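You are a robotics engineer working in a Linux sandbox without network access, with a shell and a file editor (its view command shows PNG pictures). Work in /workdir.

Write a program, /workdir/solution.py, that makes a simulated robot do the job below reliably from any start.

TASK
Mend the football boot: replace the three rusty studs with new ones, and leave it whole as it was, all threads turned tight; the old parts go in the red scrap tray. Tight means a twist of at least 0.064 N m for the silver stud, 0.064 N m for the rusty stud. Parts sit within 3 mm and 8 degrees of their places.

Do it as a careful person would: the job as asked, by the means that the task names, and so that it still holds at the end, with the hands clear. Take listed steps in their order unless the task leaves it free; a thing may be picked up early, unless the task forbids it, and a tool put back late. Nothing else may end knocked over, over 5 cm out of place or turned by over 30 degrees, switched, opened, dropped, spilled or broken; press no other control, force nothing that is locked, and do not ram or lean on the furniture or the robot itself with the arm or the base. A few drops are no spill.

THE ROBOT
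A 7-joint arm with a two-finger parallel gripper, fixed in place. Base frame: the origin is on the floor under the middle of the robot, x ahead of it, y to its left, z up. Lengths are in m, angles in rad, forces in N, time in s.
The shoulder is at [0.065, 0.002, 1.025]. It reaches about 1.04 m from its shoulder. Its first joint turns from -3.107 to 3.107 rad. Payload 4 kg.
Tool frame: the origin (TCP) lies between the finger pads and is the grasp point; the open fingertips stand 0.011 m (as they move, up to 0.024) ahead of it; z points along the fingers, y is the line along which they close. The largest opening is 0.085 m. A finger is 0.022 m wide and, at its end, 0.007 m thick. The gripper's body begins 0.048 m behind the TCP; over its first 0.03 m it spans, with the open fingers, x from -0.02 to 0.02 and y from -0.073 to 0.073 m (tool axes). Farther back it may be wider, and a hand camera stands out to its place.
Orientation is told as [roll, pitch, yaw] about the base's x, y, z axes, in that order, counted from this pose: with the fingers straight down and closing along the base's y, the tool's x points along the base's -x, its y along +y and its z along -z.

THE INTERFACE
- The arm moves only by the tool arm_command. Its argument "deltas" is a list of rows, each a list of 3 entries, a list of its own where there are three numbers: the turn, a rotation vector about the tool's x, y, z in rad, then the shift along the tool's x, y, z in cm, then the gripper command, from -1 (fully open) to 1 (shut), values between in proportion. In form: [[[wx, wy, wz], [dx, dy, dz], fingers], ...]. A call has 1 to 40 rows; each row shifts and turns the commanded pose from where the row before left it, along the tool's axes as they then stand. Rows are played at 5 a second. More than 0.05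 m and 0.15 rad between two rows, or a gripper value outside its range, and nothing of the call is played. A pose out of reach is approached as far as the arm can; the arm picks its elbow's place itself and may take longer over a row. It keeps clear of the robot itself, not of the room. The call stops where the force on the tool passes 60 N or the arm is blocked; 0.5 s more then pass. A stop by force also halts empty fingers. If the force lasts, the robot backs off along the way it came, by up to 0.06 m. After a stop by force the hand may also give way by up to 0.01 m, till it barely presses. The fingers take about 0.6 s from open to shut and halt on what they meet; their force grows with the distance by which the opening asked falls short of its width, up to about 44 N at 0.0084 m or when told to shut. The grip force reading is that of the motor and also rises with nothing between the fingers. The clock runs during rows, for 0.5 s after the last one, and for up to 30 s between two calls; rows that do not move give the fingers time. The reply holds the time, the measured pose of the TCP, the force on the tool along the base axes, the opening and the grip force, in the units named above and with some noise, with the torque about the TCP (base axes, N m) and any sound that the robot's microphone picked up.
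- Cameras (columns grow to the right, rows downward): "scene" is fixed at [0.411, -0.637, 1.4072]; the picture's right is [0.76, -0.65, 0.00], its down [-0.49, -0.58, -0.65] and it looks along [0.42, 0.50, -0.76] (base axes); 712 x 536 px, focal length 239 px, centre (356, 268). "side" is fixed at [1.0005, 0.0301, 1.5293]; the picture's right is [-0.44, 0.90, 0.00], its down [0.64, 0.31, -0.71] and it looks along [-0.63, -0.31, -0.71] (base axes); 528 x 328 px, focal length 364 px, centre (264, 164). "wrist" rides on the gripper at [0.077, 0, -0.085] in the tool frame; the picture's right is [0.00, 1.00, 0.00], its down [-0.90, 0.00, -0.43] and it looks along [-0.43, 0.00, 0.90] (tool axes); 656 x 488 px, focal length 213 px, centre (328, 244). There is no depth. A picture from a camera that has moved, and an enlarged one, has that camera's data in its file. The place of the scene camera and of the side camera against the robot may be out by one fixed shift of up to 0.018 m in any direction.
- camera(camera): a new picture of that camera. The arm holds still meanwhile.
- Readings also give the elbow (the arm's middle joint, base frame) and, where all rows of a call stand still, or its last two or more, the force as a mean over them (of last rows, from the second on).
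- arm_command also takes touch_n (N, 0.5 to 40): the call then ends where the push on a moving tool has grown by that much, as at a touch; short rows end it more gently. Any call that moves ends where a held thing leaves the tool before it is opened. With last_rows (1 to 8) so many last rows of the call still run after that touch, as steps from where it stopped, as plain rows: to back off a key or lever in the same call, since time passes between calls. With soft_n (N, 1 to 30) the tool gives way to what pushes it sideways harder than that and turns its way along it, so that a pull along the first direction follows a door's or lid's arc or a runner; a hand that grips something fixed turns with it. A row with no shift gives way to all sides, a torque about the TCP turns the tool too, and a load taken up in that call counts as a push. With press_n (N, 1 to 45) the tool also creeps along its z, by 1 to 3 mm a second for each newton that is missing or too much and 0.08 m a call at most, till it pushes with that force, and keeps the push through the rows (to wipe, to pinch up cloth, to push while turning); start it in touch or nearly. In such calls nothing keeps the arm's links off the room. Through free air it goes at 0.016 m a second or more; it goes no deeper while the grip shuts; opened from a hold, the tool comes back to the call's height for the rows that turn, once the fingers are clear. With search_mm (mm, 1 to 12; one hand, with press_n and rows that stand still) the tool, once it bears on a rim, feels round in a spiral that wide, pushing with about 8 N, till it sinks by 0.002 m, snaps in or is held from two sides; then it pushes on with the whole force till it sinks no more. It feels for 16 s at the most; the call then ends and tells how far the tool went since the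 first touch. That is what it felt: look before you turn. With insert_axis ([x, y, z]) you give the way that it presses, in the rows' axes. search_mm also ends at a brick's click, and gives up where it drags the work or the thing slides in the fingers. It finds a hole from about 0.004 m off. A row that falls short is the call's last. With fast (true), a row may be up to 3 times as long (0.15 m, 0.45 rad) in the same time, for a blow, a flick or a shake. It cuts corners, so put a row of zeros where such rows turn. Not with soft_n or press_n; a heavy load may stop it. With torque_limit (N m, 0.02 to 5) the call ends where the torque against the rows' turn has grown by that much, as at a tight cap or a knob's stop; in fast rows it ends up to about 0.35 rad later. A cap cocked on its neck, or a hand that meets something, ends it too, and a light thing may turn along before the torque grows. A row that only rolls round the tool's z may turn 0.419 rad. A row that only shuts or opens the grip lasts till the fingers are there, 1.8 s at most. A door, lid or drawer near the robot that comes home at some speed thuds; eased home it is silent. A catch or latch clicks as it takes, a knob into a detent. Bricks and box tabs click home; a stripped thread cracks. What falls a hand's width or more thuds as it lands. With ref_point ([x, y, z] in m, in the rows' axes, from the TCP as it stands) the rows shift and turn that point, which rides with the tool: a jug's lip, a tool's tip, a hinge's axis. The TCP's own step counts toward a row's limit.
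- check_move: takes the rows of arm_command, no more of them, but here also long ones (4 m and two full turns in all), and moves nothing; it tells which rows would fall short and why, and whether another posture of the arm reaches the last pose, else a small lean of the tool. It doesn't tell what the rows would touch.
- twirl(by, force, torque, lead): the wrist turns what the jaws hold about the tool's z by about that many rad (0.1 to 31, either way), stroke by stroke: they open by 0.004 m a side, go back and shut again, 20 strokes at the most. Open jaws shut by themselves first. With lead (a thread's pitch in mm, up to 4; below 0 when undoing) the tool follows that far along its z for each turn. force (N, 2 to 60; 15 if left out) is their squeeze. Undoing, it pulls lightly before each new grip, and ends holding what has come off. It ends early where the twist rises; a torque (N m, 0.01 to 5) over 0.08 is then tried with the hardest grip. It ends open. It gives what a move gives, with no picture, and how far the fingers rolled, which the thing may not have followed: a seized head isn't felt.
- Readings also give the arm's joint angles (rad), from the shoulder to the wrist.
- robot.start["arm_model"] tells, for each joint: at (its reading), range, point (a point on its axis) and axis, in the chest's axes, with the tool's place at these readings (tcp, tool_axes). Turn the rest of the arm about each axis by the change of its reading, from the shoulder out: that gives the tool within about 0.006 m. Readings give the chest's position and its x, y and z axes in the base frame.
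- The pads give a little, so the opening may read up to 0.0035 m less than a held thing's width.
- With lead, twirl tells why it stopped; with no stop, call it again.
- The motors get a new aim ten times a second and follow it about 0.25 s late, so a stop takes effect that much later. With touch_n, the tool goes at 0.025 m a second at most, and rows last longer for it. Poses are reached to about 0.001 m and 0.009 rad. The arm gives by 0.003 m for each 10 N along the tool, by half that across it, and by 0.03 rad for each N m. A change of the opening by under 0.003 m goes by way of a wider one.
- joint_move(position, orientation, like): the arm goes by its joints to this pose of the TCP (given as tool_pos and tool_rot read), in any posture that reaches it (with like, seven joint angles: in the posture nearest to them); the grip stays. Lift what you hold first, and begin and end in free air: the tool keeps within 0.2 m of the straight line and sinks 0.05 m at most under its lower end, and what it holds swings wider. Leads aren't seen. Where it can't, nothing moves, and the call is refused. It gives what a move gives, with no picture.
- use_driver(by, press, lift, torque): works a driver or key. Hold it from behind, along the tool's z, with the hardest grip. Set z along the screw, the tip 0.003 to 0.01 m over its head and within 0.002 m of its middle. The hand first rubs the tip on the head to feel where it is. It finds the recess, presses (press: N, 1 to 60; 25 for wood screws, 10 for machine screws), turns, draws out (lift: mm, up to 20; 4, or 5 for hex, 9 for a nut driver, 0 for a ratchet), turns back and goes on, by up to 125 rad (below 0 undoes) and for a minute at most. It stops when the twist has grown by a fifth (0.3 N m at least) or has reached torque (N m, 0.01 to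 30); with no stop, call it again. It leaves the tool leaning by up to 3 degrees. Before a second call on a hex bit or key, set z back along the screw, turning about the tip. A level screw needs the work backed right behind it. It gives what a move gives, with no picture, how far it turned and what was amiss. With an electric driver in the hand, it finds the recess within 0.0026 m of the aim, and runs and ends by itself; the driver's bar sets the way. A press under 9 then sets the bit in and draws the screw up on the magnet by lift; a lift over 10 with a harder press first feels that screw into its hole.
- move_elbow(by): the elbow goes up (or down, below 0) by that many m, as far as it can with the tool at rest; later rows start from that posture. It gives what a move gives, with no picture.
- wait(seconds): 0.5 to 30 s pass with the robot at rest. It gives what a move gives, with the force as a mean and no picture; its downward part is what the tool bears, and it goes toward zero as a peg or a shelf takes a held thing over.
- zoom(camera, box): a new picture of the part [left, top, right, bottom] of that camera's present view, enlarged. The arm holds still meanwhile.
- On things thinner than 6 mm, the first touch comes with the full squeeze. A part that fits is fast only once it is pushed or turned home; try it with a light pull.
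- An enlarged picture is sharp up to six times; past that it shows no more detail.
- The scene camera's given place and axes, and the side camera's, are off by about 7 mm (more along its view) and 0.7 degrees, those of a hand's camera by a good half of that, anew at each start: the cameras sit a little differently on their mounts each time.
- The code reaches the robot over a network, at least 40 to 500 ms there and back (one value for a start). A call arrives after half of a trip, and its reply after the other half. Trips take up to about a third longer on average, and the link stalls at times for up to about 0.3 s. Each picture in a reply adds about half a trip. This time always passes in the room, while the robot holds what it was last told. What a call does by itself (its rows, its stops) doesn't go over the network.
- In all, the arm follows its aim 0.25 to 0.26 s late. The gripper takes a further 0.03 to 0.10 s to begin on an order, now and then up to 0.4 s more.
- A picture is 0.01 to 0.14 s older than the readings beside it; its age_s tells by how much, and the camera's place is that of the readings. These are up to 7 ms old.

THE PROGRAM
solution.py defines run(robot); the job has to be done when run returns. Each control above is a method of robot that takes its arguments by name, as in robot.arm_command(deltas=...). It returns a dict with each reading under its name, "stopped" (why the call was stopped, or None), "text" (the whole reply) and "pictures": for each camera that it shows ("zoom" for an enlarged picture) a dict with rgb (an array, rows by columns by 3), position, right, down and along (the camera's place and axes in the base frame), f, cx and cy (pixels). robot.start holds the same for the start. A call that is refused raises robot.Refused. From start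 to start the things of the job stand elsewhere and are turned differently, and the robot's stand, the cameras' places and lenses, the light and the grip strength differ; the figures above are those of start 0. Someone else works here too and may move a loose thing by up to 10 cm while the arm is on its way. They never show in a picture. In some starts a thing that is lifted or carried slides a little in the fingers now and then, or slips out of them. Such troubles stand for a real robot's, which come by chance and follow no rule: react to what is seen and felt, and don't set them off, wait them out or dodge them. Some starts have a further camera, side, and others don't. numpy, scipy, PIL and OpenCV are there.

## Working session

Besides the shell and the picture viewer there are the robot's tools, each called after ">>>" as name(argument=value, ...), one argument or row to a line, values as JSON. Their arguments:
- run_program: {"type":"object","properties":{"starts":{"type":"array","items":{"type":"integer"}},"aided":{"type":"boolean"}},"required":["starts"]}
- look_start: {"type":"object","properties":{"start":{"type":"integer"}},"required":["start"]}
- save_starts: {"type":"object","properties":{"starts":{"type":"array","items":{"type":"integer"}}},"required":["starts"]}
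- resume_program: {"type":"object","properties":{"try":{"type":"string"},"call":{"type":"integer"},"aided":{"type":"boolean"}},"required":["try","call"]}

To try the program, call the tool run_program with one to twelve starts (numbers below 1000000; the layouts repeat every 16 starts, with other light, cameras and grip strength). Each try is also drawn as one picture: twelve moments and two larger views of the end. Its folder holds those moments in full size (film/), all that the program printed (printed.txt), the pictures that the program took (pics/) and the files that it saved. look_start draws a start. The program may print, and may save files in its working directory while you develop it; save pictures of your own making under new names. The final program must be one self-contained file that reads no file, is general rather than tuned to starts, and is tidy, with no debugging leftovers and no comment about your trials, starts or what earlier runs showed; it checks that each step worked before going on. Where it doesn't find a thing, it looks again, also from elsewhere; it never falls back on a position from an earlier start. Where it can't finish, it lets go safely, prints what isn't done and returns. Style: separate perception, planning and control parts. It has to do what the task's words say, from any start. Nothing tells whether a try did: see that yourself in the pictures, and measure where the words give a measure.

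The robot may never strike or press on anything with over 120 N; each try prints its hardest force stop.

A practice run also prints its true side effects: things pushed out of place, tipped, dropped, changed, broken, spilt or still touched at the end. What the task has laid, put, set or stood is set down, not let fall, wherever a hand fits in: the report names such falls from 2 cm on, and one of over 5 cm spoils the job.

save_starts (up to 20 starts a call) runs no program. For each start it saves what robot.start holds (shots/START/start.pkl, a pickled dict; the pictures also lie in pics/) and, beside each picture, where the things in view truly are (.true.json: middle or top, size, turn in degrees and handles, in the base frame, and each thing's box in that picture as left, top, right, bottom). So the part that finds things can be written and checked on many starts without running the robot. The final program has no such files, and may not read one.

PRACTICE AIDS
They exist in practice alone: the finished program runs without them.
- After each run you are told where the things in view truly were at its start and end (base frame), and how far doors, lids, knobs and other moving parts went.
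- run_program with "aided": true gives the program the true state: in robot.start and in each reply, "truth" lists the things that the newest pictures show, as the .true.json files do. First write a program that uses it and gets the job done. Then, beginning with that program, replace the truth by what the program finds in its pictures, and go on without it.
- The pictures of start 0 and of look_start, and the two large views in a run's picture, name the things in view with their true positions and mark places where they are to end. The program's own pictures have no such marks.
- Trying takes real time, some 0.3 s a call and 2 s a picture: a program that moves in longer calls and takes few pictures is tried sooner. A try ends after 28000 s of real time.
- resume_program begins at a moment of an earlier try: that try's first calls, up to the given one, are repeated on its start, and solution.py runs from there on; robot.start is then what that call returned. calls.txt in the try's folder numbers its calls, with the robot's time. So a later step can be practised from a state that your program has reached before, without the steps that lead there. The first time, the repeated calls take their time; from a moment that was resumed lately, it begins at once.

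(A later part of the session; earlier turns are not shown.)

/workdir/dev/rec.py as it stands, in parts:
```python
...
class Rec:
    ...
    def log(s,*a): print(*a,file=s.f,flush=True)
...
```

```bash
cd /workdir; cat > lg.sh <<'EOF'
#!/bin/bash
# lg.sh run from to : compact log
sed -n "/^$2 /,/^$3 /p" runs/$1/log.txt | sed -e "s/arm_command {'deltas': /mv{/; s/ zoom \([a-z_]*\) .*/ zoom/; s/ camera \([a-z_]*\) .*/ cam/; s/mean force: \[[^]]*\]//; s/out of reach, approached as far as the arm can/OOR/; s/; the commanded pose is now the measured one//; s/'touch_n': 3.0/T/; s/, / /g" | { if [ -z "$4" ]; then sed -e 's/ q \[[^]]*\]//; s/ F \[[^]]*\]//'; else cat; fi; } | cut -c1-260
EOF
chmod +x lg.sh; ./lg.sh 014_start32 84 120
```

```text
84 twirl {'by': -24.0 'force': 30 'lead': -0.8} t 350.3 [0.4794 -0.4317 0.9183] [0.002 -0.003 -0.805] w 0.0185 fingers rolled: -9.425 ; strokes: 4 ; stopped: it has come off its thread and is still held
85 mv{2} t 351.4 [0.4794 -0.4317 0.9192] [0.002 -0.003 -0.805] w 0.0185 
86 mv{5} t 353.4 [0.4796 -0.4318 0.9513] [0.002 -0.003 -0.805] w 0.0185 
>> scrap []
>> look_at_tray []
87 mv{9} t 356.4 [0.7063 -0.2979 0.9802] [0.103 -0.122 -1.161] w 0.0185 
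88 cam
89 mv{4} t 359.2 [0.7492 -0.3101 0.9931] [0.187 -0.232 -1.101] w 0.0185 
90 zoom
>> scrap_in_tray ['']
  = scrap_in_tray [[-50.0 51.0]] 0.0s
  = plan_placement ('as held' [693.1 -233.3 758.2] np.float64(2.88)) 0.2s
91 mv{29} t 367.4 [0.6946 -0.2332 0.8225] [0.0 0.002 2.883] w 0.0185 
>> measure_hold []
92 zoom
  = fit_held 0.70 p [-0.2 0.0 27.7] was [0.0 0.0 25.9] slant 0.012 was 0.000 [694.4 -233.1 800.8] tilt 0.8 true r d=[-0.6 0.9 -0.2] tilt 1 0.4s
93 cam
>> lower ['as held' 2.88 [0.693 -0.233 0.758]]
94 mv{9 T} t 371.2 [0.693 -0.2346 0.7967] [0.0 0.002 2.883] w 0.0185 
95 mv{1} t 372.2 [0.6939 -0.233 0.7964] [0.0 0.001 2.874] w 0.0185 
96 mv{10 T} t 374.8 [0.6938 -0.2339 0.7917] [0.0 0.001 2.874] w 0.0185 stopped in row 9: the force on the tool changed by as much as was asked; the commanded pose now lies on the row's line as far along as the tool got
  = lower -0.3 0.0s
>> let_go []
97 mv{2} t 376.2 [0.6937 -0.2339 0.7916] [0.0 0.002 2.883] w 0.0299 
98 mv{5} t 378.1 [0.6936 -0.2337 0.8237] [0.0 0.004 2.883] w 0.0299 
>> look_at_tray []
99 mv{9} t 380.8 [0.5915 -0.2028 0.9711] [0.002 -0.002 2.881] w 0.0299 
100 cam
101 mv{1} t 382.5 [0.6185 -0.2143 0.972] [0.0 -0.004 2.892] w 0.0299 
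102 zoom
>> scrap_in_tray ['']
  = scrap_in_tray [[-3.0 1.0] [-29.0 51.0]] 0.0s
>> unscrew [3]
>> look_at_boot []
103 mv{8} t 385.4 [0.4644 -0.383 0.9706] [-0.006 0.0 2.518] w 0.0299 
104 cam
105 zoom
  = fit_boot 0.99 n 295 moved [-0.8 -0.5 0.0] 0.00 at [526.8 -427.2 881.2] 0.1s
>> hover_over_socket [3]
106 mv{2} t 387.7 [0.4647 -0.3827 0.9706] [-0.006 0.0 2.518] w 0.0299 
107 mv{5} t 389.6 [0.5221 -0.4752 0.939] [0.003 -0.002 2.342] w 0.0299 
108 zoom
  = fit_boot 0.92 n 218 moved [0.2 0.0 0.0] 0.07 at [527.0 -427.2 881.2] 0.1s
109 zoom
  = fit_in_socket 0.72 d [0.2 -0.3 1.5] [523.6 -474.9 888.7] tilt 0.1 true r d=[0.6 0.1 1.7] tilt 0 0.2s
110 mv{1} t 391.9 [0.5246 -0.4741 0.9411] [0.003 -0.002 2.342] w 0.0299 
111 mv{1} t 392.9 [0.5229 -0.4746 0.9406] [0.003 0.0 2.342] w 0.0299 
112 mv{9 T} t 395.5 [0.5231 -0.4744 0.9072] [-0.005 0.0 2.351] w 0.0299 
113 mv{1} t 396.4 [0.5233 -0.4744 0.9095] [0.004 0.0 2.342] w 0.0299 
114 mv{1} t 397.4 [0.5235 -0.4743 0.9079] [-0.005 0.002 2.342] w 0.0299 
115 mv{1} t 398.4 [0.5238 -0.4743 0.9083] [0.002 0.0 2.349] w 0.0299 
116 twirl {'by': -24.0 'force': 30 'lead': -0.8} t 473.5 [0.5215 -0.4736 0.9113] [0.012 0.005 -0.974] w 0.028  ; fingers rolled: -15.533 ; strokes: 6
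117 mv{5} t 476.1 [0.5219 -0.4738 0.9427] [0.012 0.005 -0.974] w 0.028 
>> hover_over_socket [3]
118 mv{2} t 477.7 [0.5219 -0.4738 0.9427] [0.012 0.005 -0.974] w 0.03 
119 mv{29} t 484.6 [0.5235 -0.4747 0.9392] [-0.002 -0.004 2.345] w 0.03 
120 zoom
```

```bash
cd /workdir && grep -n "^>> fetch\|^>> tighten\|^>> bring\|^!!" runs/014_start45/log.txt | head -40; awk '/^>> fetch/{c++} c==1' runs/014_start45/log.txt | head -1;  n=$(grep -A6 -m1 "^>> fetch" runs/014_start45/log.txt | grep -o "^[0-9]*" | head -1); echo $n; ./lg.sh 014_start45 $n $((n+85))
```

```text
309:>> fetch []
329:>> bring_new []
353:>> tighten [3]
403:>> fetch []
420:>> bring_new []
445:>> tighten [4]
544:!! tighten a new stud does not go home
547:>> tighten [4]
658:!! tighten a new stud does not go home
661:>> tighten [4]
776:!! tighten a new stud does not go home
779:>> tighten [4]
894:!! tighten a new stud does not go home
897:>> tighten [4]
1012:!! tighten a new stud does not go home
1015:>> fetch []
1030:!! pick_up the fingers missed the stud
1031:!! fetch the fingers missed the stud
1034:>> fetch []
1069:!! pick_up the fingers missed the stud
1070:!! fetch the fingers missed the stud
1073:>> fetch []
1084:!! look_at_boot the boot is not where it was
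1085:!! search the boot is not where it was
1086:!! fetch the boot is not where it was
1089:>> fetch []
1100:!! look_at_boot the boot is not where it was
1101:!! search the boot is not where it was
1102:!! fetch the boot is not where it was
1105:>> fetch []
1137:!! pick_up the fingers missed the stud
1138:!! fetch the fingers missed the stud
1150:!! look_at_boot the boot is not where it was
>> fetch []
218
218 mv{7} t 893.5 [0.492 -0.4112 0.972] [-0.005 -0.002 1.914] w 0.0298 
219 cam
220 zoom
  = fit_boot 0.98 n 333 moved [0.6 0.8 0.0] -0.00 at [519.4 -485.4 881.6] 0.1s
  = plan_grasp lean 0.10 held [0.5 0.0 23.5] clear 11 spare 188 5.3s
221 mv{2} t 900.4 [0.4922 -0.411 0.972] [-0.002 0.0 1.916] w 0.0298 
222 mv{29} t 907.1 [0.3792 -0.4692 0.8144] [-0.003 -0.101 -0.522] w 0.0298 
223 zoom
  = fit_again 0.60 moved [0.4 -0.5 0.0] [383.4 -473.1 766.7] tilt 0.0 true s d=[0.4 -0.1 0.7] tilt 0 0.3s
224 mv{1} t 908.4 [0.3794 -0.4705 0.8168] [-0.004 -0.103 -0.522] w 0.0298 
225 mv{1} t 909.2 [0.3788 -0.4705 0.8155] [0.003 -0.098 -0.522] w 0.0298 
226 mv{9 T} t 911.6 [0.3814 -0.4731 0.7844] [0.005 -0.098 -0.531] w 0.0298 
227 mv{2} t 913.0 [0.3814 -0.473 0.7844] [0.005 -0.098 -0.531] w 0.0183 
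228 mv{5} t 914.7 [0.3808 -0.4725 0.816] [0.004 -0.098 -0.531] w 0.0183 
>> measure_hold []
229 zoom
  = fit_held 0.63 p [-0.0 0.0 24.1] was [0.6 0.0 23.8] slant 0.099 was 0.098 [382.9 -473.6 798.0] tilt 0.2 true s d=[0.9 -0.6 0.0] tilt 0 0.4s
>> bring_new []
>> look_at_boot []
230 mv{12} t 918.4 [0.6103 -0.4962 0.9885] [-0.175 -0.18 0.047] w 0.018 
231 cam
232 zoom
  = fit_boot 0.97 n 219 moved [2.4 1.9 0.0] -0.04 at [519.5 -485.0 881.6] 0.1s
  = plan_placement ('upright' [512.6 -532.1 881.6] np.float64(0.79)) 0.1s
233 mv{11} t 922.1 [0.5105 -0.5324 0.9448] [-0.035 -0.096 0.791] w 0.018 
>> measure_hold []
234 zoom
  = fit_held 0.69 p [0.3 0.0 26.9] was [-0.0 0.0 24.1] slant 0.087 was 0.099 [512.6 -531.4 924.0] tilt 2.1 true s d=[0.6 0.6 0.0] tilt 2 0.4s
>> insert [3 0.785]
235 zoom
  = fit_boot 1.00 n 179 moved [-0.1 0.0 0.0] 0.07 at [519.4 -485.0 881.6] 0.1s
>> lower ['upright' 0.785 [0.513 -0.532 0.882]]
236 mv{9 T} t 925.5 [0.5118 -0.5335 0.9178] [-0.007 -0.087 0.787] w 0.018 
237 mv{9 T} t 927.9 [0.5116 -0.5331 0.9128] [-0.003 -0.082 0.785] w 0.018 stopped in row 8: the force on the tool changed by as much as was asked; the commanded pose now lies on the row's line as far along as the tool got
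  = lower -1.6 0.0s
>> measure_hold []
238 zoom
  = fit_held 0.76 p [0.1 0.0 26.6] was [0.3 0.0 26.9] slant 0.086 was 0.087 [513.1 -531.7 892.2] tilt 0.3 true s d=[1.1 0.3 0.2] tilt 0 0.4s
>> let_go []
239 mv{2} t 929.7 [0.5104 -0.5329 0.9134] [0.0 -0.085 0.785] w 0.03 
240 mv{5} t 931.4 [0.5087 -0.5354 0.9445] [-0.026 -0.084 0.789] w 0.03 
>> tighten [3]
>> hover_over_socket [3]
241 mv{2} t 932.4 [0.5088 -0.5353 0.9444] [-0.026 -0.084 0.789] w 0.03 
242 mv{17} t 936.4 [0.5126 -0.5321 0.9413] [0.005 0.019 2.276] w 0.03 
243 zoom
  = fit_boot 0.93 n 220 moved [-0.0 0.0 0.0] 0.03 at [519.4 -485.0 881.6] 0.1s
244 zoom
  = fit_in_socket 0.70 d [-0.2 -0.2 5.3] [512.4 -532.2 892.8] tilt 0.1 true s d=[0.4 -0.2 0.8] tilt 0 0.2s
245 mv{1} t 938.0 [0.5131 -0.5319 0.9436] [-0.004 0.024 2.274] w 0.03 
246 mv{1} t 938.8 [0.5119 -0.5317 0.9447] [-0.004 0.024 2.274] w 0.03 
247 mv{1} t 939.6 [0.5128 -0.533 0.9444] [0.004 0.019 2.283] w 0.03 
248 mv{1} t 940.5 [0.5119 -0.5316 0.9445] [0.002 0.03 2.272] w 0.03 
249 mv{9 T} t 942.9 [0.5128 -0.5316 0.9122] [-0.003 -0.005 2.272] w 0.03 
250 twirl {'by': 24.0 'force': 15 'lead': 0.8 'torque': 0.13} t 1003.9 [0.5122 -0.5305 0.9118] [-0.007 -0.011 -0.529] w 0.028  ; fingers rolled: 15.359 ; strokes: 6
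251 mv{5} t 1005.5 [0.5116 -0.5299 0.9442] [-0.007 -0.012 -0.529] w 0.028 
>> hover_over_socket [3]
252 mv{2} t 1007.0 [0.5117 -0.5298 0.9442] [-0.007 -0.011 -0.529] w 0.0301 
253 mv{28} t 1013.3 [0.5133 -0.533 0.9396] [-0.005 0.021 2.28] w 0.0301 
254 zoom
  = fit_boot 0.93 n 213 moved [-0.8 1.6 0.0] -0.52 at [518.5 -483.4 881.6] 0.1s
255 zoom
  = fit_in_socket 0.69 d [-0.5 0.3 2.9] [510.8 -530.1 890.5] tilt 0.1 true s d=[-0.2 0.9 0.5] tilt 0 0.2s
256 mv{1} t 1015.1 [0.5109 -0.53 0.9413] [0.009 0.009 2.269] w 0.0301 
257 mv{1} t 1016.0 [0.5107 -0.5313 0.9423] [-0.004 0.008 2.278] w 0.0301 
258 mv{1} t 1016.8 [0.5123 -0.5303 0.942] [0.002 0.016 2.279] w 0.0301 
259 mv{1} t 1017.7 [0.5112 -0.53 0.9434] [0.002 0.016 2.279] w 0.0301 
260 mv{9 T} t 1020.1 [0.511 -0.5305 0.9104] [-0.004 -0.003 2.27] w 0.0301 
261 twirl {'by': 24.0 'force': 15 'lead': 0.8 'torque': 0.13} t 1081.0 [0.5098 -0.5287 0.9097] [-0.003 -0.004 -0.531] w 0.0281  ; fingers rolled: 15.359 ; strokes: 6
262 mv{5} t 1082.6 [0.5093 -0.528 0.9423] [-0.003 -0.004 -0.531] w 0.0281 
>> hover_over_socket [3]
263 mv{2} t 1084.1 [0.5093 -0.528 0.9423] [-0.003 -0.004 -0.531] w 0.0299 
264 mv{27} t 1090.2 [0.5111 -0.5307 0.9393] [-0.003 0.01 2.279] w 0.0299 
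265 zoom
  = fit_boot 0.94 n 217 moved [-0.7 1.5 0.0] -0.38 at [517.9 -481.9 881.6] 0.1s
266 zoom
  = fit_in_socket 0.67 d [-0.1 -0.1 1.3] [510.3 -528.9 888.9] tilt 0.1 true s d=[0.3 0.1 0.9] tilt 0 0.2s
267 mv{1} t 1091.8 [0.5112 -0.529 0.9413] [0.002 0.005 2.278] w 0.0299 
268 mv{1} t 1092.6 [0.5102 -0.5289 0.9398] [0.002 0.005 2.278] w 0.0299 
269 mv{1} t 1093.4 [0.5099 -0.5287 0.9411] [0.002 0.003 2.278] w 0.0299 
270 mv{9 T} t 1095.9 [0.5112 -0.5285 0.9086] [0.002 0.002 2.269] w 0.0299 
271 mv{1} t 1096.7 [0.5101 -0.5287 0.9089] [-0.004 -0.004 2.278] w 0.0299 
272 twirl {'by': 24.0 'force': 15 'lead': 0.8 'torque': 0.13} t 1136.5 [0.5088 -0.5271 0.9068] [-0.014 -0.003 2.377] w 0.028  ; fingers rolled: 7.051 ; strokes: 5 ; stopped: the twist at the wrist rose to the torque asked for
273 mv{5} t 1138.1 [0.5085 -0.5275 0.9394] [-0.014 -0.003 2.377] w 0.028 
>> hover_over_socket [3]
274 mv{2} t 1139.7 [0.5086 -0.5275 0.9394] [-0.014 -0.003 2.377] w 0.03 
275 mv{2} t 1140.7 [0.5107 -0.5283 0.9381] [0.003 0.003 2.278] w 0.03 
276 zoom
  = fit_boot 0.92 n 214 moved [-0.8 2.2 0.0] -0.44 at [517.1 -479.7 881.6] 0.1s
277 zoom
  = fit_in_socket 0.67 d [0.2 -0.3 0.8] [509.4 -526.9 888.4] tilt 0.3 true s d=[0.4 0.1 1.4] tilt 0 0.3s
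>> fetch []
>> pick_up ['']
  = plan_grasp lean 0.00 held [0.0 0.0 23.5] clear 30 spare 32 3.0s
278 mv{2} t 1145.6 [0.5104 -0.5286 0.9384] [0.003 0.003 2.28] w 0.03 
279 mv{13} t 1148.9 [0.2636 -0.6694 0.8159] [-0.005 -0.002 1.829] w 0.03 
280 zoom
  = fit_again 0.69 moved [-0.6 -0.5 0.0] [263.3 -670.2 767.3] tilt 0.0 true s d=[0.3 -0.2 1.3] tilt 0 0.3s
281 mv{1} t 1150.3 [0.2636 -0.6703 0.8162] [-0.005 -0.002 1.829] w 0.03 
282 mv{1} t 1151.1 [0.2629 -0.6702 0.8175] [0.007 0.005 1.84] w 0.03 
283 mv{1} t 1151.9 [0.2638 -0.6694 0.816] [0.003 -0.004 1.829] w 0.03 
284 mv{1} t 1152.8 [0.2628 -0.6702 0.8175] [-0.005 -0.002 1.831] w 0.03 
285 mv{9 T} t 1155.2 [0.2635 -0.6698 0.7855] [-0.002 0.004 1.84] w 0.03 
286 mv{2} t 1156.8 [0.2634 -0.6699 0.7852] [-0.003 0.004 1.84] w 0.0183 
287 mv{5} t 1158.5 [0.2631 -0.6699 0.8177] [-0.003 0.004 1.84] w 0.0183 
>> measure_hold []
288 zoom
  = fit_held 0.67 p [-0.5 0.0 25.3] was [0.2 0.0 23.9] slant 0.002 was 0.004 [263.1 -669.5 798.4] tilt 0.2 true s d=[0.1 0.5 -0.6] tilt 2 0.4s
>> bring_new []
>> look_at_boot []
289 mv{15} t 1162.9 [0.4665 -0.4232 0.9717] [0.005 -0.007 2.304] w 0.0183 
290 cam
291 zoom
  = fit_boot 0.96 n 302 moved [-0.8 -0.5 0.0] -0.00 at [517.0 -480.0 881.6] 0.1s
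  = plan_placement ('upright' [432.0 -523.2 881.6] np.float64(2.09)) 0.1s
292 mv{5} t 1165.2 [0.4325 -0.5248 0.9457] [-0.003 0.011 2.094] w 0.0183 
>> measure_hold []
293 zoom
  = fit_held 0.71 p [-1.1 0.0 26.3] was [-0.5 0.0 25.3] slant 0.003 was 0.002 [432.1 -524.0 925.4] tilt 0.5 true s d=[0.1 1.0 0.4] tilt 2 0.5s
>> insert [4 2.094]
294 zoom
  = fit_boot 0.87 n 273 moved [0.1 0.0 0.0] 0.02 at [517.2 -480.0 881.6] 0.1s
>> lower ['upright' 2.094 [0.432 -0.523 0.882]]
295 mv{9 T} t 1168.7 [0.434 -0.5243 0.9152] [0.0 -0.006 2.095] w 0.0183 
296 mv{1} t 1169.5 [0.4327 -0.5242 0.9177] [-0.003 0.009 2.094] w 0.0183 
297 mv{9 T} t 1171.9 [0.4319 -0.5236 0.9111] [0.007 0.0 2.095] w 0.0183 stopped in row 9: the force on the tool changed by as much as was asked; the commanded pose now lies on the row's line as far along as the tool got
  = lower -2.8 0.0s
>> measure_hold []
298 zoom
  = fit_held 0.76 p [-0.7 0.0 25.4] was [-1.1 0.0 26.3] slant 0.008 was 0.003 [431.4 -523.0 891.7] tilt 0.6 true s d=[-0.6 1.0 -0.3] tilt 0 0.4s
>> let_go []
299 mv{2} t 1173.8 [0.4327 -0.5235 0.9111] [0.0 0.003 2.093] w 0.0302 
300 mv{5} t 1175.4 [0.4327 -0.5231 0.9435] [0.0 0.005 2.093] w 0.0302 
>> tighten [4]
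>> hover_over_socket [4]
301 mv{2} t 1176.4 [0.4327 -0.5231 0.9439] [0.0 0.003 2.093] w 0.0302 
302 mv{2} t 1177.5 [0.4323 -0.5233 0.9391] [0.005 0.002 2.183] w 0.0302 
303 zoom
```

```bash
cd /workdir && sed -n 445,660p runs/014_start45/log.txt | grep "twirl\|fit_in_socket\|fit_boot" | sed -e 's/F \[.*q \[[^]]*\]//; s/mean force: \[[^]]*\]//' | cut -c1-250; sed -n 1015,1150p runs/014_start45/log.txt | grep -v "^[0-9]* \(zoom\|camera\)" | sed -e 's/F \[[^]]*\]//; s/mean force: \[[^]]*\]//' | cut -c1-260 | head -50
```

```text
  = fit_boot 0.87 n 257 moved [-0.0, -0.2, 0.0] 0.04 at [517.1, -480.2, 881.6] 0.1s
  = fit_in_socket 0.77 d [-0.5, 0.2, 4.2] [431.7, -523.2, 891.8] tilt 0.3 true s d=[-0.3, 0.8, -0.2] tilt 0 0.3s
310 twirl {'by': 24.0, 'force': 15, 'lead': 0.8, 'torque': 0.13} t 1243.9 [0.4315, -0.5219, 0.9098] [-0.005, -0.009, -0.775] w 0.0282   ; fingers rolled: 15.533 ; strokes: 6
  = fit_boot 0.88 n 261 moved [-0.5, 1.0, 0.0] -0.40 at [516.7, -479.2, 881.6] 0.1s
  = fit_in_socket 0.77 d [-0.3, 0.1, 2.6] [431.1, -521.7, 890.1] tilt 0.3 true s d=[0.1, 0.3, 0.1] tilt 0 0.2s
319 twirl {'by': 24.0, 'force': 15, 'lead': 0.8, 'torque': 0.13} t 1320.1 [0.431, -0.5216, 0.9082] [-0.009, -0.009, -0.955] w 0.0272   ; fingers rolled: 15.708 ; strokes: 6
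  = fit_boot 0.95 n 278 moved [-0.0, 0.3, 0.0] -0.21 at [516.6, -478.8, 881.6] 0.1s
  = fit_in_socket 0.70 d [0.0, -0.3, 0.5] [431.3, -521.6, 888.0] tilt 0.4 true s d=[0.3, -0.6, 0.0] tilt 0 0.2s
334 twirl {'by': 24.0, 'force': 15, 'lead': 0.8, 'torque': 0.13} t 1336.1 [0.4346, -0.5167, 0.939] [-0.012, -0.007, -1.372] w 0.0   ; fingers rolled: 0.0 ; strokes: 0 ; stopped: the jaws are shut, and hold nothing
  = fit_boot 0.95 n 276 moved [0.2, -0.1, 0.0] 0.02 at [516.8, -479.0, 881.6] 0.1s
  = fit_in_socket 0.73 d [-0.1, -0.1, 0.7] [431.4, -521.5, 888.2] tilt 0.4 true s d=[0.4, -0.5, 0.2] tilt 0 0.2s
349 twirl {'by': 24.0, 'force': 15, 'lead': 0.8, 'torque': 0.13} t 1350.0 [0.4358, -0.5137, 0.9452] [-0.016, -0.016, -1.363] w 0.0   ; fingers rolled: 0.0 ; strokes: 0 ; stopped: the jaws are shut, and hold nothing
  = fit_boot 0.96 n 281 moved [0.0, 0.1, 0.0] 0.00 at [516.8, -478.9, 881.6] 0.1s
  = fit_in_socket 0.74 d [0.0, -0.3, 0.5] [431.4, -521.6, 888.1] tilt 0.4 true s d=[0.4, -0.6, 0.1] tilt 0 0.2s
364 twirl {'by': 24.0, 'force': 15, 'lead': 0.8, 'torque': 0.13} t 1363.8 [0.4366, -0.5099, 0.9503] [-0.016, -0.015, -1.368] w 0.0001   ; fingers rolled: 0.0 ; strokes: 0 ; stopped: the jaws are shut, and hold nothing
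  = fit_boot 0.95 n 284 moved [-0.1, 0.2, 0.0] 0.00 at [516.7, -478.7, 881.6] 0.1s
  = fit_in_socket 0.74 d [-0.1, -0.4, 0.3] [431.2, -521.5, 887.9] tilt 0.4 true s d=[0.2, -0.5, -0.1] tilt 0 0.2s
379 twirl {'by': 24.0, 'force': 15, 'lead': 0.8, 'torque': 0.13} t 1377.8 [0.4386, -0.508, 0.9554] [-0.021, -0.019, -1.359] w 0.0   ; fingers rolled: 0.0 ; strokes: 0 ; stopped: the jaws are shut, and hold nothing
  = fit_boot 0.97 n 289 moved [0.2, -0.2, 0.0] -0.01 at [516.9, -478.9, 881.6] 0.1s
  = fit_in_socket 0.76 d [-0.1, -0.5, 0.4] [431.4, -521.8, 887.9] tilt 0.3 true s d=[0.4, -0.8, -0.1] tilt 0 0.3s
395 twirl {'by': 24.0, 'force': 15, 'lead': 0.8, 'torque': 0.13} t 1392.8 [0.44, -0.5016, 0.9591] [-0.033, -0.026, -1.36] w 0.0   ; fingers rolled: 0.0 ; strokes: 0 ; stopped: the jaws are shut, and hold nothing
  = fit_boot 0.97 n 285 moved [-0.4, 0.1, 0.0] -0.01 at [516.5, -478.8, 881.6] 0.1s
  = fit_in_socket 0.76 d [0.0, -0.4, 0.2] [431.1, -521.6, 887.8] tilt 0.3 true s d=[0.1, -0.6, -0.2] tilt 0 0.3s
410 twirl {'by': 24.0, 'force': 15, 'lead': 0.8, 'torque': 0.13} t 1406.8 [0.4379, -0.4992, 0.9694] [-0.025, -0.028, -1.368] w 0.0001   ; fingers rolled: 0.0 ; strokes: 0 ; stopped: the jaws are shut, and hold nothing
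  = fit_boot 0.98 n 289 moved [0.5, 0.3, 0.0] 0.05 at [517.0, -478.6, 881.6] 0.1s
  = fit_in_socket 0.76 d [-0.2, -0.6, 0.2] [431.4, -521.6, 887.8] tilt 0.3 true s d=[0.4, -0.6, -0.2] tilt 0 0.2s
425 twirl {'by': 24.0, 'force': 15, 'lead': 0.8, 'torque': 0.13} t 1420.9 [0.4345, -0.4934, 0.979] [-0.03, -0.045, -1.386] w 0.0001   ; fingers rolled: 0.0 ; strokes: 0 ; stopped: the jaws are shut, and hold nothing
  = fit_boot 0.96 n 281 moved [-0.4, -0.4, 0.0] -0.06 at [516.6, -478.9, 881.6] 0.1s
  = fit_in_socket 0.76 d [-0.0, -0.3, 0.5] [431.2, -521.6, 888.0] tilt 0.3 true s d=[0.2, -0.6, 0.0] tilt 0 0.2s
440 twirl {'by': 24.0, 'force': 15, 'lead': 0.8, 'torque': 0.13} t 1435.0 [0.4247, -0.4878, 0.9892] [-0.016, -0.067, -1.454] w 0.0   ; fingers rolled: 0.0 ; strokes: 0 ; stopped: the jaws are shut, and hold nothing
  = fit_boot 0.98 n 285 moved [0.2, 0.1, 0.0] 0.02 at [516.8, -478.8, 881.6] 0.1s
  = fit_in_socket 0.76 d [-0.1, -0.3, 0.5] [431.3, -521.6, 888.1] tilt 0.3 true s d=[0.3, -0.6, 0.1] tilt 0 0.2s
456 twirl {'by': 24.0, 'force': 15, 'lead': 0.8, 'torque': 0.13} t 1457.5 [0.398, -0.4744, 0.9869] [0.054, -0.112, -1.628] w 0.0   ; fingers rolled: 0.0 ; strokes: 0 ; stopped: the jaws are shut, and hold nothing
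  = fit_boot 0.97 n 282 moved [-0.1, 0.0, 0.0] -0.04 at [516.6, -478.8, 881.6] 0.1s
  = fit_in_socket 0.67 d [0.2, -0.7, 0.1] [431.4, -521.8, 887.7] tilt 0.2 true s d=[0.4, -0.8, -0.3] tilt 0 0.2s
472 twirl {'by': 24.0, 'force': 15, 'lead': 0.8, 'torque': 0.13} t 1472.3 [0.395, -0.4729, 1.001] [0.054, -0.121, -1.628] w 0.0   ; fingers rolled: 0.0 ; strokes: 0 ; stopped: the jaws are shut, and hold nothing
>> fetch []
>> pick_up ['']
  = plan_grasp lean 0.00 held [-0.0, 0.0, 23.5] q [ 0.    0.99 -0.1 ] clear 30 spare 124 0.9s
766 arm_command {'deltas': 2} t 1758.1 [0.2482, -0.3962, 1.0682] [0.381, -0.131, -2.307] w 0.0298  q [-0.342, 1.145, 2.374, 1.848, -1.288, 2.053, -3.061] 
767 arm_command {'deltas': 32} t 1759.0 [0.2472, -0.3963, 1.0681] [0.381, -0.131, -2.307] w 0.0298  q [-0.344, 1.143, 2.372, 1.85, -1.286, 2.051, -3.058] out of reach, approached as far as the arm can: row 1 (row 1: joint 6, 7 at its end (1 is at the shoulder)
  = fit_again 0.70 moved [0.1, 0.7, 0.0] [277.2, -566.8, 767.0] tilt 0.0 true s d=[1.2, 1.2, 1.0] tilt 0 0.2s
769 arm_command {'deltas': 16} t 1760.3 [0.2463, -0.3973, 1.0659] [0.38, -0.131, -2.316] w 0.0298  q [-0.346, 1.148, 2.372, 1.855, -1.288, 2.047, -3.063] out of reach, approached as far as the arm can: row 1 (row 1: joint 6, 7 at its end (1 is at the shoulder)
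770 arm_command {'deltas': 16} t 1761.1 [0.2459, -0.397, 1.0651] [0.38, -0.133, -2.316] w 0.0298  q [-0.346, 1.148, 2.37, 1.857, -1.288, 2.046, -3.061] out of reach, approached as far as the arm can: row 1 (row 1: joint 6, 7 at its end (1 is at the shoulder); 
771 arm_command {'deltas': 16} t 1761.9 [0.2452, -0.3971, 1.064] [0.387, -0.125, -2.327] w 0.0298  q [-0.347, 1.148, 2.368, 1.866, -1.29, 2.046, -3.065] out of reach, approached as far as the arm can: row 1 (row 1: joint 6, 7 at its end (1 is at the shoulder);
772 arm_command {'deltas': 16} t 1762.8 [0.244, -0.3981, 1.0617] [0.387, -0.125, -2.327] w 0.0298  q [-0.349, 1.15, 2.363, 1.869, -1.293, 2.042, -3.061] out of reach, approached as far as the arm can: row 1 (row 1: joint 6, 7 at its end (1 is at the shoulder);
773 arm_command {'deltas': 40, 'touch_n': 3.0} t 1764.4 [0.2388, -0.399, 1.0531] [0.391, -0.112, -2.353] w 0.0298  q [-0.368, 1.164, 2.358, 1.894, -1.299, 2.047, -3.061] out of reach, approached as far as the arm can: row 5 (row 5: joint 6, 7 at its end (1 is 
774 arm_command {'deltas': 40, 'touch_n': 3.0} t 1765.2 [0.2386, -0.3988, 1.052] [0.395, -0.108, -2.355] w 0.0298  q [-0.368, 1.164, 2.356, 1.899, -1.3, 2.046, -3.058] out of reach, approached as far as the arm can: row 1 (row 1: joint 6, 7 at its end (1 is at
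775 arm_command {'deltas': 4, 'touch_n': 3.0} t 1766.7 [0.2372, -0.3968, 1.0456] [0.407, -0.108, -2.379] w 0.0298  q [-0.368, 1.183, 2.368, 1.934, -1.309, 2.047, -3.06] out of reach, approached as far as the arm can: row 4 (row 4: joint 6, 7 at its end (1 is a
776 arm_command {'deltas': 2} t 1767.9 [0.2372, -0.3968, 1.0456] [0.407, -0.108, -2.379] w 0.0001  q [-0.368, 1.183, 2.368, 1.934, -1.309, 2.047, -3.06] 
!! pick_up the fingers missed the stud
!! fetch the fingers missed the stud
>> recover []
777 arm_command {'deltas': 2} t 1769.5 [0.2372, -0.3968, 1.0456] [0.407, -0.108, -2.379] w 0.0299  q [-0.368, 1.183, 2.368, 1.934, -1.309, 2.047, -3.06] 
>> fetch []
>> search ['silver', 1, [0.277, -0.567, 0.767]]
>> look_at_boot []
778 arm_command {'deltas': 11} t 1770.4 [0.2395, -0.3987, 1.0458] [0.407, -0.108, -2.37] w 0.0299  q [-0.368, 1.183, 2.361, 1.927, -1.316, 2.046, -3.061] out of reach, approached as far as the arm can: row 1 (row 1: joint 6, 7 at its end (1 is at the shoulder)
780 arm_command {'deltas': 13} t 1771.5 [0.2416, -0.3987, 1.0446] [0.407, -0.108, -2.37] w 0.0299  q [-0.365, 1.187, 2.361, 1.927, -1.319, 2.046, -3.067] out of reach, approached as far as the arm can: row 1 (row 1: joint 6, 7 at its end (1 is at the shoulder)
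782 arm_command {'deltas': 11} t 1772.6 [0.2439, -0.4002, 1.0439] [0.399, -0.113, -2.353] w 0.0299  q [-0.363, 1.189, 2.354, 1.918, -1.323, 2.042, -3.061] out of reach, approached as far as the arm can: row 1 (row 1: joint 6, 7 at its end (1 is at the shoulder
  = fit_boot 0.99 n 253 moved [-11.8, 4.6, 0.0] 0.29 at [516.6, -478.7, 881.6] 0.1s
>> survey ['', 'silver', 1]
785 arm_command {'deltas': 26} t 1774.2 [0.2439, -0.4001, 1.044] [0.401, -0.113, -2.353] w 0.0299  q [-0.363, 1.189, 2.354, 1.918, -1.323, 2.042, -3.06] out of reach, approached as far as the arm can: row 1 (row 1: joint 6, 7 at its end (1 is at the shoulder);
>> inspect [[0.277, -0.57, 0.773], '']
787 arm_command {'deltas': 10} t 1775.5 [0.2419, -0.4031, 1.0443] [0.394, -0.106, -2.351] w 0.0299  q [-0.375, 1.183, 2.342, 1.906, -1.325, 2.044, -3.061] out of reach, approached as far as the arm can: row 1 (row 1: joint 6, 7 at its end (1 is at the shoulder
789 arm_command {'deltas': 17} t 1776.5 [0.2393, -0.4047, 1.0439] [0.394, -0.108, -2.36] w 0.0299  q [-0.379, 1.183, 2.34, 1.906, -1.325, 2.04, -3.065] out of reach, approached as far as the arm can: row 1 (row 1: joint 6, 7 at its end (1 is at the shoulder); 
791 arm_command {'deltas': 10} t 1777.6 [0.2402, -0.4077, 1.0425] [0.395, -0.109, -2.351] w 0.0299  q [-0.384, 1.183, 2.33, 1.901, -1.332, 2.037, -3.061] out of reach, approached as far as the arm can: row 1 (row 1: joint 6, 7 at its end (1 is at the shoulder)
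  = fit_loose 3 views 0.70 [277.1, -569.9, 763.3] tilt 0.0 true s d=[1.1, -1.9, -2.7] tilt 0 2.4s
>> pick_up ['']
  = plan_grasp lean 0.00 held [0.0, 0.0, 23.5] q [0.   0.99 0.42] clear 30 spare 122 0.8s
793 arm_command {'deltas': 2} t 1782.0 [0.2403, -0.4077, 1.0426] [0.395, -0.109, -2.351] w 0.0299  q [-0.384, 1.183, 2.332, 1.901, -1.333, 2.037, -3.061] 
794 arm_command {'deltas': 26} t 1782.9 [0.2392, -0.4075, 1.0428] [0.395, -0.109, -2.351] w 0.0299  q [-0.386, 1.182, 2.33, 1.902, -1.332, 2.037, -3.058] out of reach, approached as far as the arm can: row 1 (row 1: joint 6, 7 at its end (1 is at the shoulder)
  = fit_again 0.71 moved [-0.2, 0.1, 0.0] [276.9, -569.8, 763.3] tilt 0.0 true s d=[0.9, -1.8, -2.7] tilt 0 0.2s
796 arm_command {'deltas': 12} t 1784.2 [0.2381, -0.4085, 1.0404] [0.394, -0.108, -2.36] w 0.0299  q [-0.393, 1.194, 2.337, 1.906, -1.339, 2.047, -3.061] out of reach, approached as far as the arm can: row 1 (row 1: joint 6, 7 at its end (1 is at the shoulder)
797 arm_command {'deltas': 12} t 1785.0 [0.2383, -0.4085, 1.0393] [0.394, -0.108, -2.36] w 0.0299  q [-0.393, 1.196, 2.335, 1.909, -1.339, 2.044, -3.06] out of reach, approached as far as the arm can: row 1 (row 1: joint 6, 7 at its end (1 is at the shoulder);
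798 arm_command {'deltas': 12} t 1785.8 [0.2371, -0.4092, 1.0374] [0.394, -0.099, -2.365] w 0.0299  q [-0.4, 1.196, 2.327, 1.909, -1.34, 2.044, -3.063] out of reach, approached as far as the arm can: row 1 (row 1: joint 6, 7 at its end (1 is at the shoulder); 
799 arm_command {'deltas': 12} t 1786.7 [0.236, -0.4091, 1.0361] [0.394, -0.099, -2.365] w 0.0299  q [-0.4, 1.196, 2.327, 1.915, -1.339, 2.042, -3.058] out of reach, approached as far as the arm can: row 1 (row 1: joint 6, 7 at its end (1 is at the shoulder); 
800 arm_command {'deltas': 40, 'touch_n': 3.0} t 1787.7 [0.2347, -0.4098, 1.0326] [0.402, -0.094, -2.374] w 0.0299  q [-0.408, 1.204, 2.327, 1.927, -1.349, 2.049, -3.054] out of reach, approached as far as the arm can: row 2 (row 2: joint 6, 7 at its end (1 is
801 arm_command {'deltas': 38, 'touch_n': 3.0} t 1788.5 [0.2345, -0.4097, 1.0313] [0.401, -0.094, -2.383] w 0.0299  q [-0.407, 1.208, 2.327, 1.93, -1.351, 2.046, -3.063] out of reach, approached as far as the arm can: row 1 (row 1: joint 6, 7 at its end (1 is 
802 arm_command {'deltas': 2} t 1790.0 [0.2344, -0.4098, 1.0312] [0.401, -0.094, -2.384] w 0.0  q [-0.408, 1.208, 2.327, 1.93, -1.351, 2.046, -3.063] 
!! pick_up the fingers missed the stud
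!! fetch the fingers missed the stud
>> recover []
803 arm_command {'deltas': 2} t 1791.2 [0.2344, -0.4098, 1.0312] [0.401, -0.094, -2.384] w 0.0301  q [-0.408, 1.208, 2.327, 1.93, -1.351, 2.046, -3.063] 
>> fetch []
>> search ['silver', 1, [0.277, -0.57, 0.763]]
```

View /workdir/runs/014_start45/film.png

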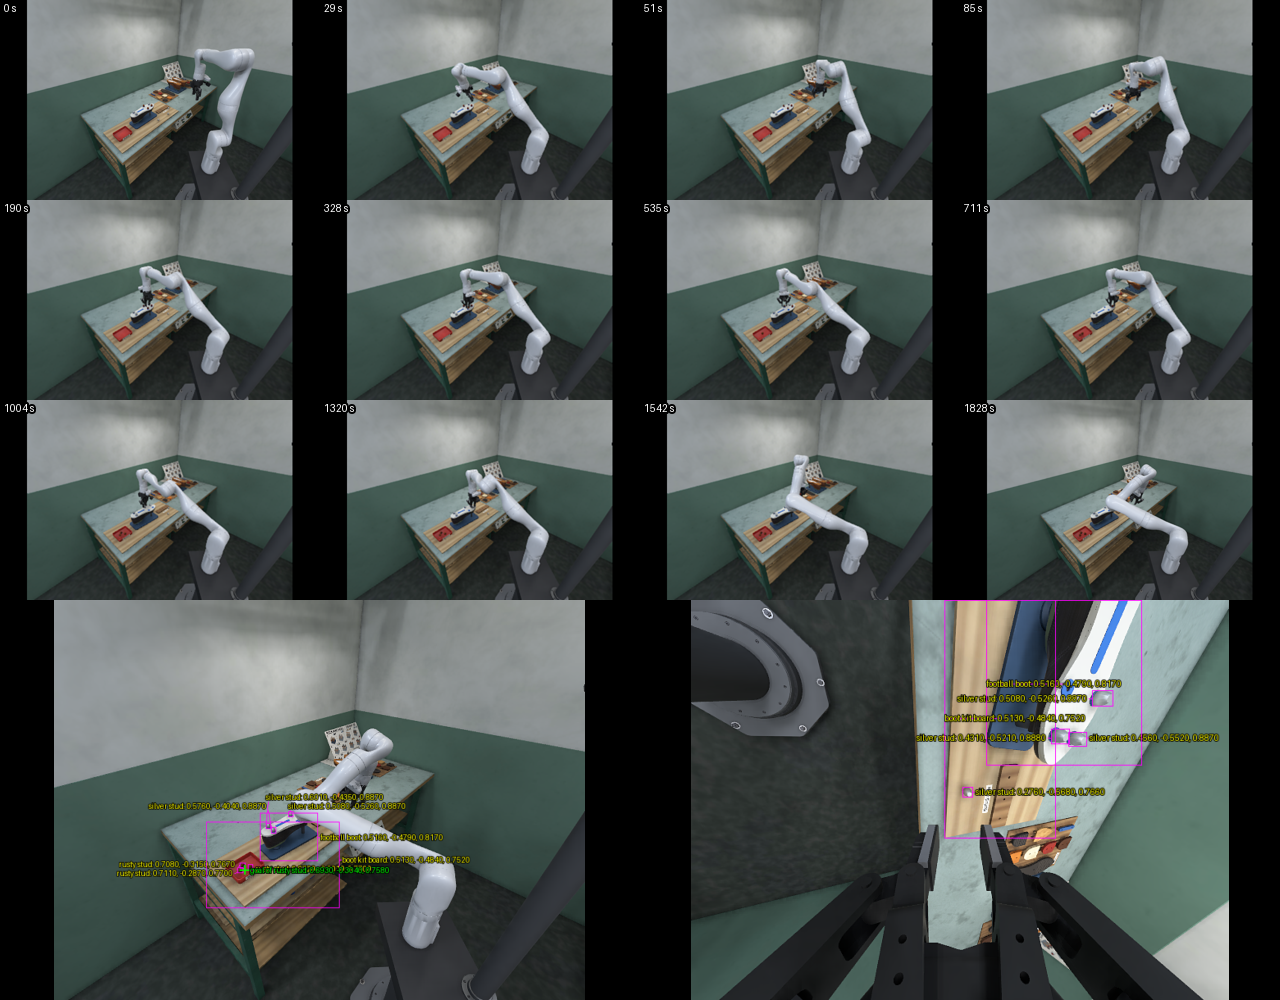

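```bash
cd /workdir && cat dev/load.py; grep -h "= scrap_in_tray" runs/014_start{32,45}/log.txt; ./lg.sh 014_start32 300 345 | grep -v "OOR" | head -60
```

```text
import glob,json,pickle,sys,os,time
sys.path.insert(0,'/workdir')
for _f in sorted(glob.glob('/workdir/parts/*.py')): exec(compile(open(_f).read(),_f,'exec'))
np.set_printoptions(precision=4,suppress=True,linewidth=160)
def tool_of(pic):
    c=Pose(np.array(pic['position'],float),np.array([pic['right'],pic['down'],pic['along']],float).T)
    return c@CAMERA.inverse()
def load_pic(path):
    j=json.load(open(path.replace('.png','.json'))); j['rgb']=cv2.imread(path)[...,::-1].copy(); return j
def bgr(view): return np.ascontiguousarray(view.rgb[...,::-1]).clip(0,255).astype(np.uint8)
def draw(im,view,pts,col=(0,255,0),sp=0.001):
    P,N=outline(view,pts,sp)
    for p in view.project(P): cv2.circle(im,tuple(np.round(p).astype(int)),1,col,-1)
def tile(ims,out,cols,scale=1.0):
    ims=[cv2.resize(i,None,fx=scale,fy=scale,interpolation=cv2.INTER_AREA if scale<1 else cv2.INTER_CUBIC) for i in ims]
    h=max(i.shape[0] for i in ims); w=max(i.shape[1] for i in ims); rows=-(-len(ims)//cols)
    M=np.zeros((rows*h,cols*w,3),np.uint8)
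    for k,i in enumerate(ims): M[k//cols*h:k//cols*h+i.shape[0],k%cols*w:k%cols*w+i.shape[1]]=i if i.ndim==3 else i[...,None]
    cv2.imwrite(out,M)
def load_run(d,fixz=True):
    rec=pickle.load(open(f'/workdir/runs/{d}/rec.pkl','rb')); V=[]
    mount=np.array(rec['mount']); p,h=rec['boot']; p=np.array(p)
    if fixz:
        dz=0.881-p[2]; p[2]=0.881; mount[:3]+=np.array([0,0,-dz])@CAMERA.R
    for r in rec['pics']:
        pic=dict(r['pic'],rgb=cv2.imdecode(r['jpg'],1))
        tool=Pose(np.array(r['p']),Rotation.from_euler('xyz',r['rot']).as_matrix()@FINGERS_DOWN)
        v=View(pic,mount,tool,r['w']); v.tag=r['tag']; v.truth=r['truth']; v.n=r['n']; V.append(v)
    return Pose.flat(p,h),V
def closes(V):
    G={}
    for v in V:
        if v.tag.startswith('close'): G.setdefault(v.tag,[]).append(v)
    return [(np.array(k.split()[1:4],float),g) for k,g in G.items()]
def crop(v,c,half=0.024,size=200):
    u=v.project(c); r=half*v.scale(c); g=np.linspace(-r,r,size); px=u+np.stack(np.meshgrid(g,g),-1)
    return np.ascontiguousarray(sample(v.rgb,px)[...,::-1]).clip(0,255).astype(np.uint8)
  = scrap_in_tray [[-50.0, 51.0]] 0.0s
  = scrap_in_tray [[-3.0, 1.0], [-29.0, 51.0]] 0.0s
  = scrap_in_tray [[-4.0, -1.0], [-54.0, 50.0], [-41.0, 50.0], [-24.0, 50.0]] 0.0s
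  = scrap_in_tray [[-5.0, -2.0], [22.0, 3.0]] 0.0s
  = scrap_in_tray [] 0.0s
  = scrap_in_tray [[-3.0, -1.0]] 0.0s
  = scrap_in_tray [[-4.0, -1.0]] 0.0s
  = scrap_in_tray [[-4.0, -3.0], [23.0, 2.0]] 0.0s
  = scrap_in_tray [[-4.0, -3.0], [23.0, 2.0]] 0.0s
  = scrap_in_tray [[3.0, -23.0], [24.0, -1.0], [-12.0, 17.0]] 0.0s
300 cam
!! look_at_boot the boot is not where it was
!! pick_up the boot is not where it was
!! fetch the boot is not where it was
>> recover []
301 mv{2} t 895.0 [0.4852 -0.4169 0.9746] [-0.037 -0.073 -0.168] w 0.0302 
>> fetch []
>> pick_up ['']
  = plan_grasp lean 0.10 held [-0.5 0.0 23.5] clear 30 spare 11 0.4s
302 mv{2} t 896.6 [0.4852 -0.4169 0.9746] [-0.037 -0.073 -0.168] w 0.0302 
304 zoom
  = fit_again 0.70 moved [-0.4 0.0 0.0] [416.7 -663.8 766.5] tilt 0.0 true s d=[0.7 0.2 0.5] tilt 0 0.3s
311 mv{1 T} t 907.4 [0.4656 -0.4083 0.9567] [-0.044 -0.08 -0.091] w 0.0302 
312 mv{2} t 909.2 [0.4656 -0.4083 0.9569] [-0.044 -0.078 -0.091] w 0.0001 
!! pick_up the fingers missed the stud
!! fetch the fingers missed the stud
>> recover []
313 mv{2} t 910.7 [0.4656 -0.4083 0.9569] [-0.044 -0.078 -0.091] w 0.0301 
>> fetch []
>> search ['silver' 2 [0.417 -0.664 0.767]]
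>> look_at_boot []
315 cam
317 cam
318 zoom
  = fit_boot 0.99 n 190 moved [-10.3 3.9 0.0] 0.97 at [524.7 -424.0 881.2] 0.1s
>> survey ['' 'silver' 2]
320 zoom
>> inspect [[0.418 -0.667 0.772] '']
322 zoom
324 zoom
326 zoom
  = fit_loose 3 views 0.69 [417.1 -666.4 764.0] tilt 0.0 true s d=[1.1 -2.4 -2.0] tilt 0 3.1s
>> pick_up ['']
  = plan_grasp lean 0.15 held [-0.7 0.0 23.5] clear 30 spare 19 0.4s
327 mv{2} t 925.7 [0.465 -0.4105 0.9837] [-0.051 -0.086 -0.108] w 0.0301 
329 zoom
  = fit_again 0.69 moved [0.1 0.1 0.0] [417.2 -666.3 764.0] tilt 0.0 true s d=[1.2 -2.3 -2.0] tilt 0 0.2s
337 mv{2} t 936.5 [0.4548 -0.4073 0.9732] [-0.065 -0.087 -0.068] w 0.0 
!! pick_up the fingers missed the stud
!! fetch the fingers missed the stud
>> recover []
338 mv{2} t 938.0 [0.4548 -0.4073 0.9732] [-0.065 -0.087 -0.068] w 0.0303 
>> fetch []
>> search ['silver' 2 [0.417 -0.666 0.764]]
>> look_at_boot []
340 cam
342 cam
344 cam
```

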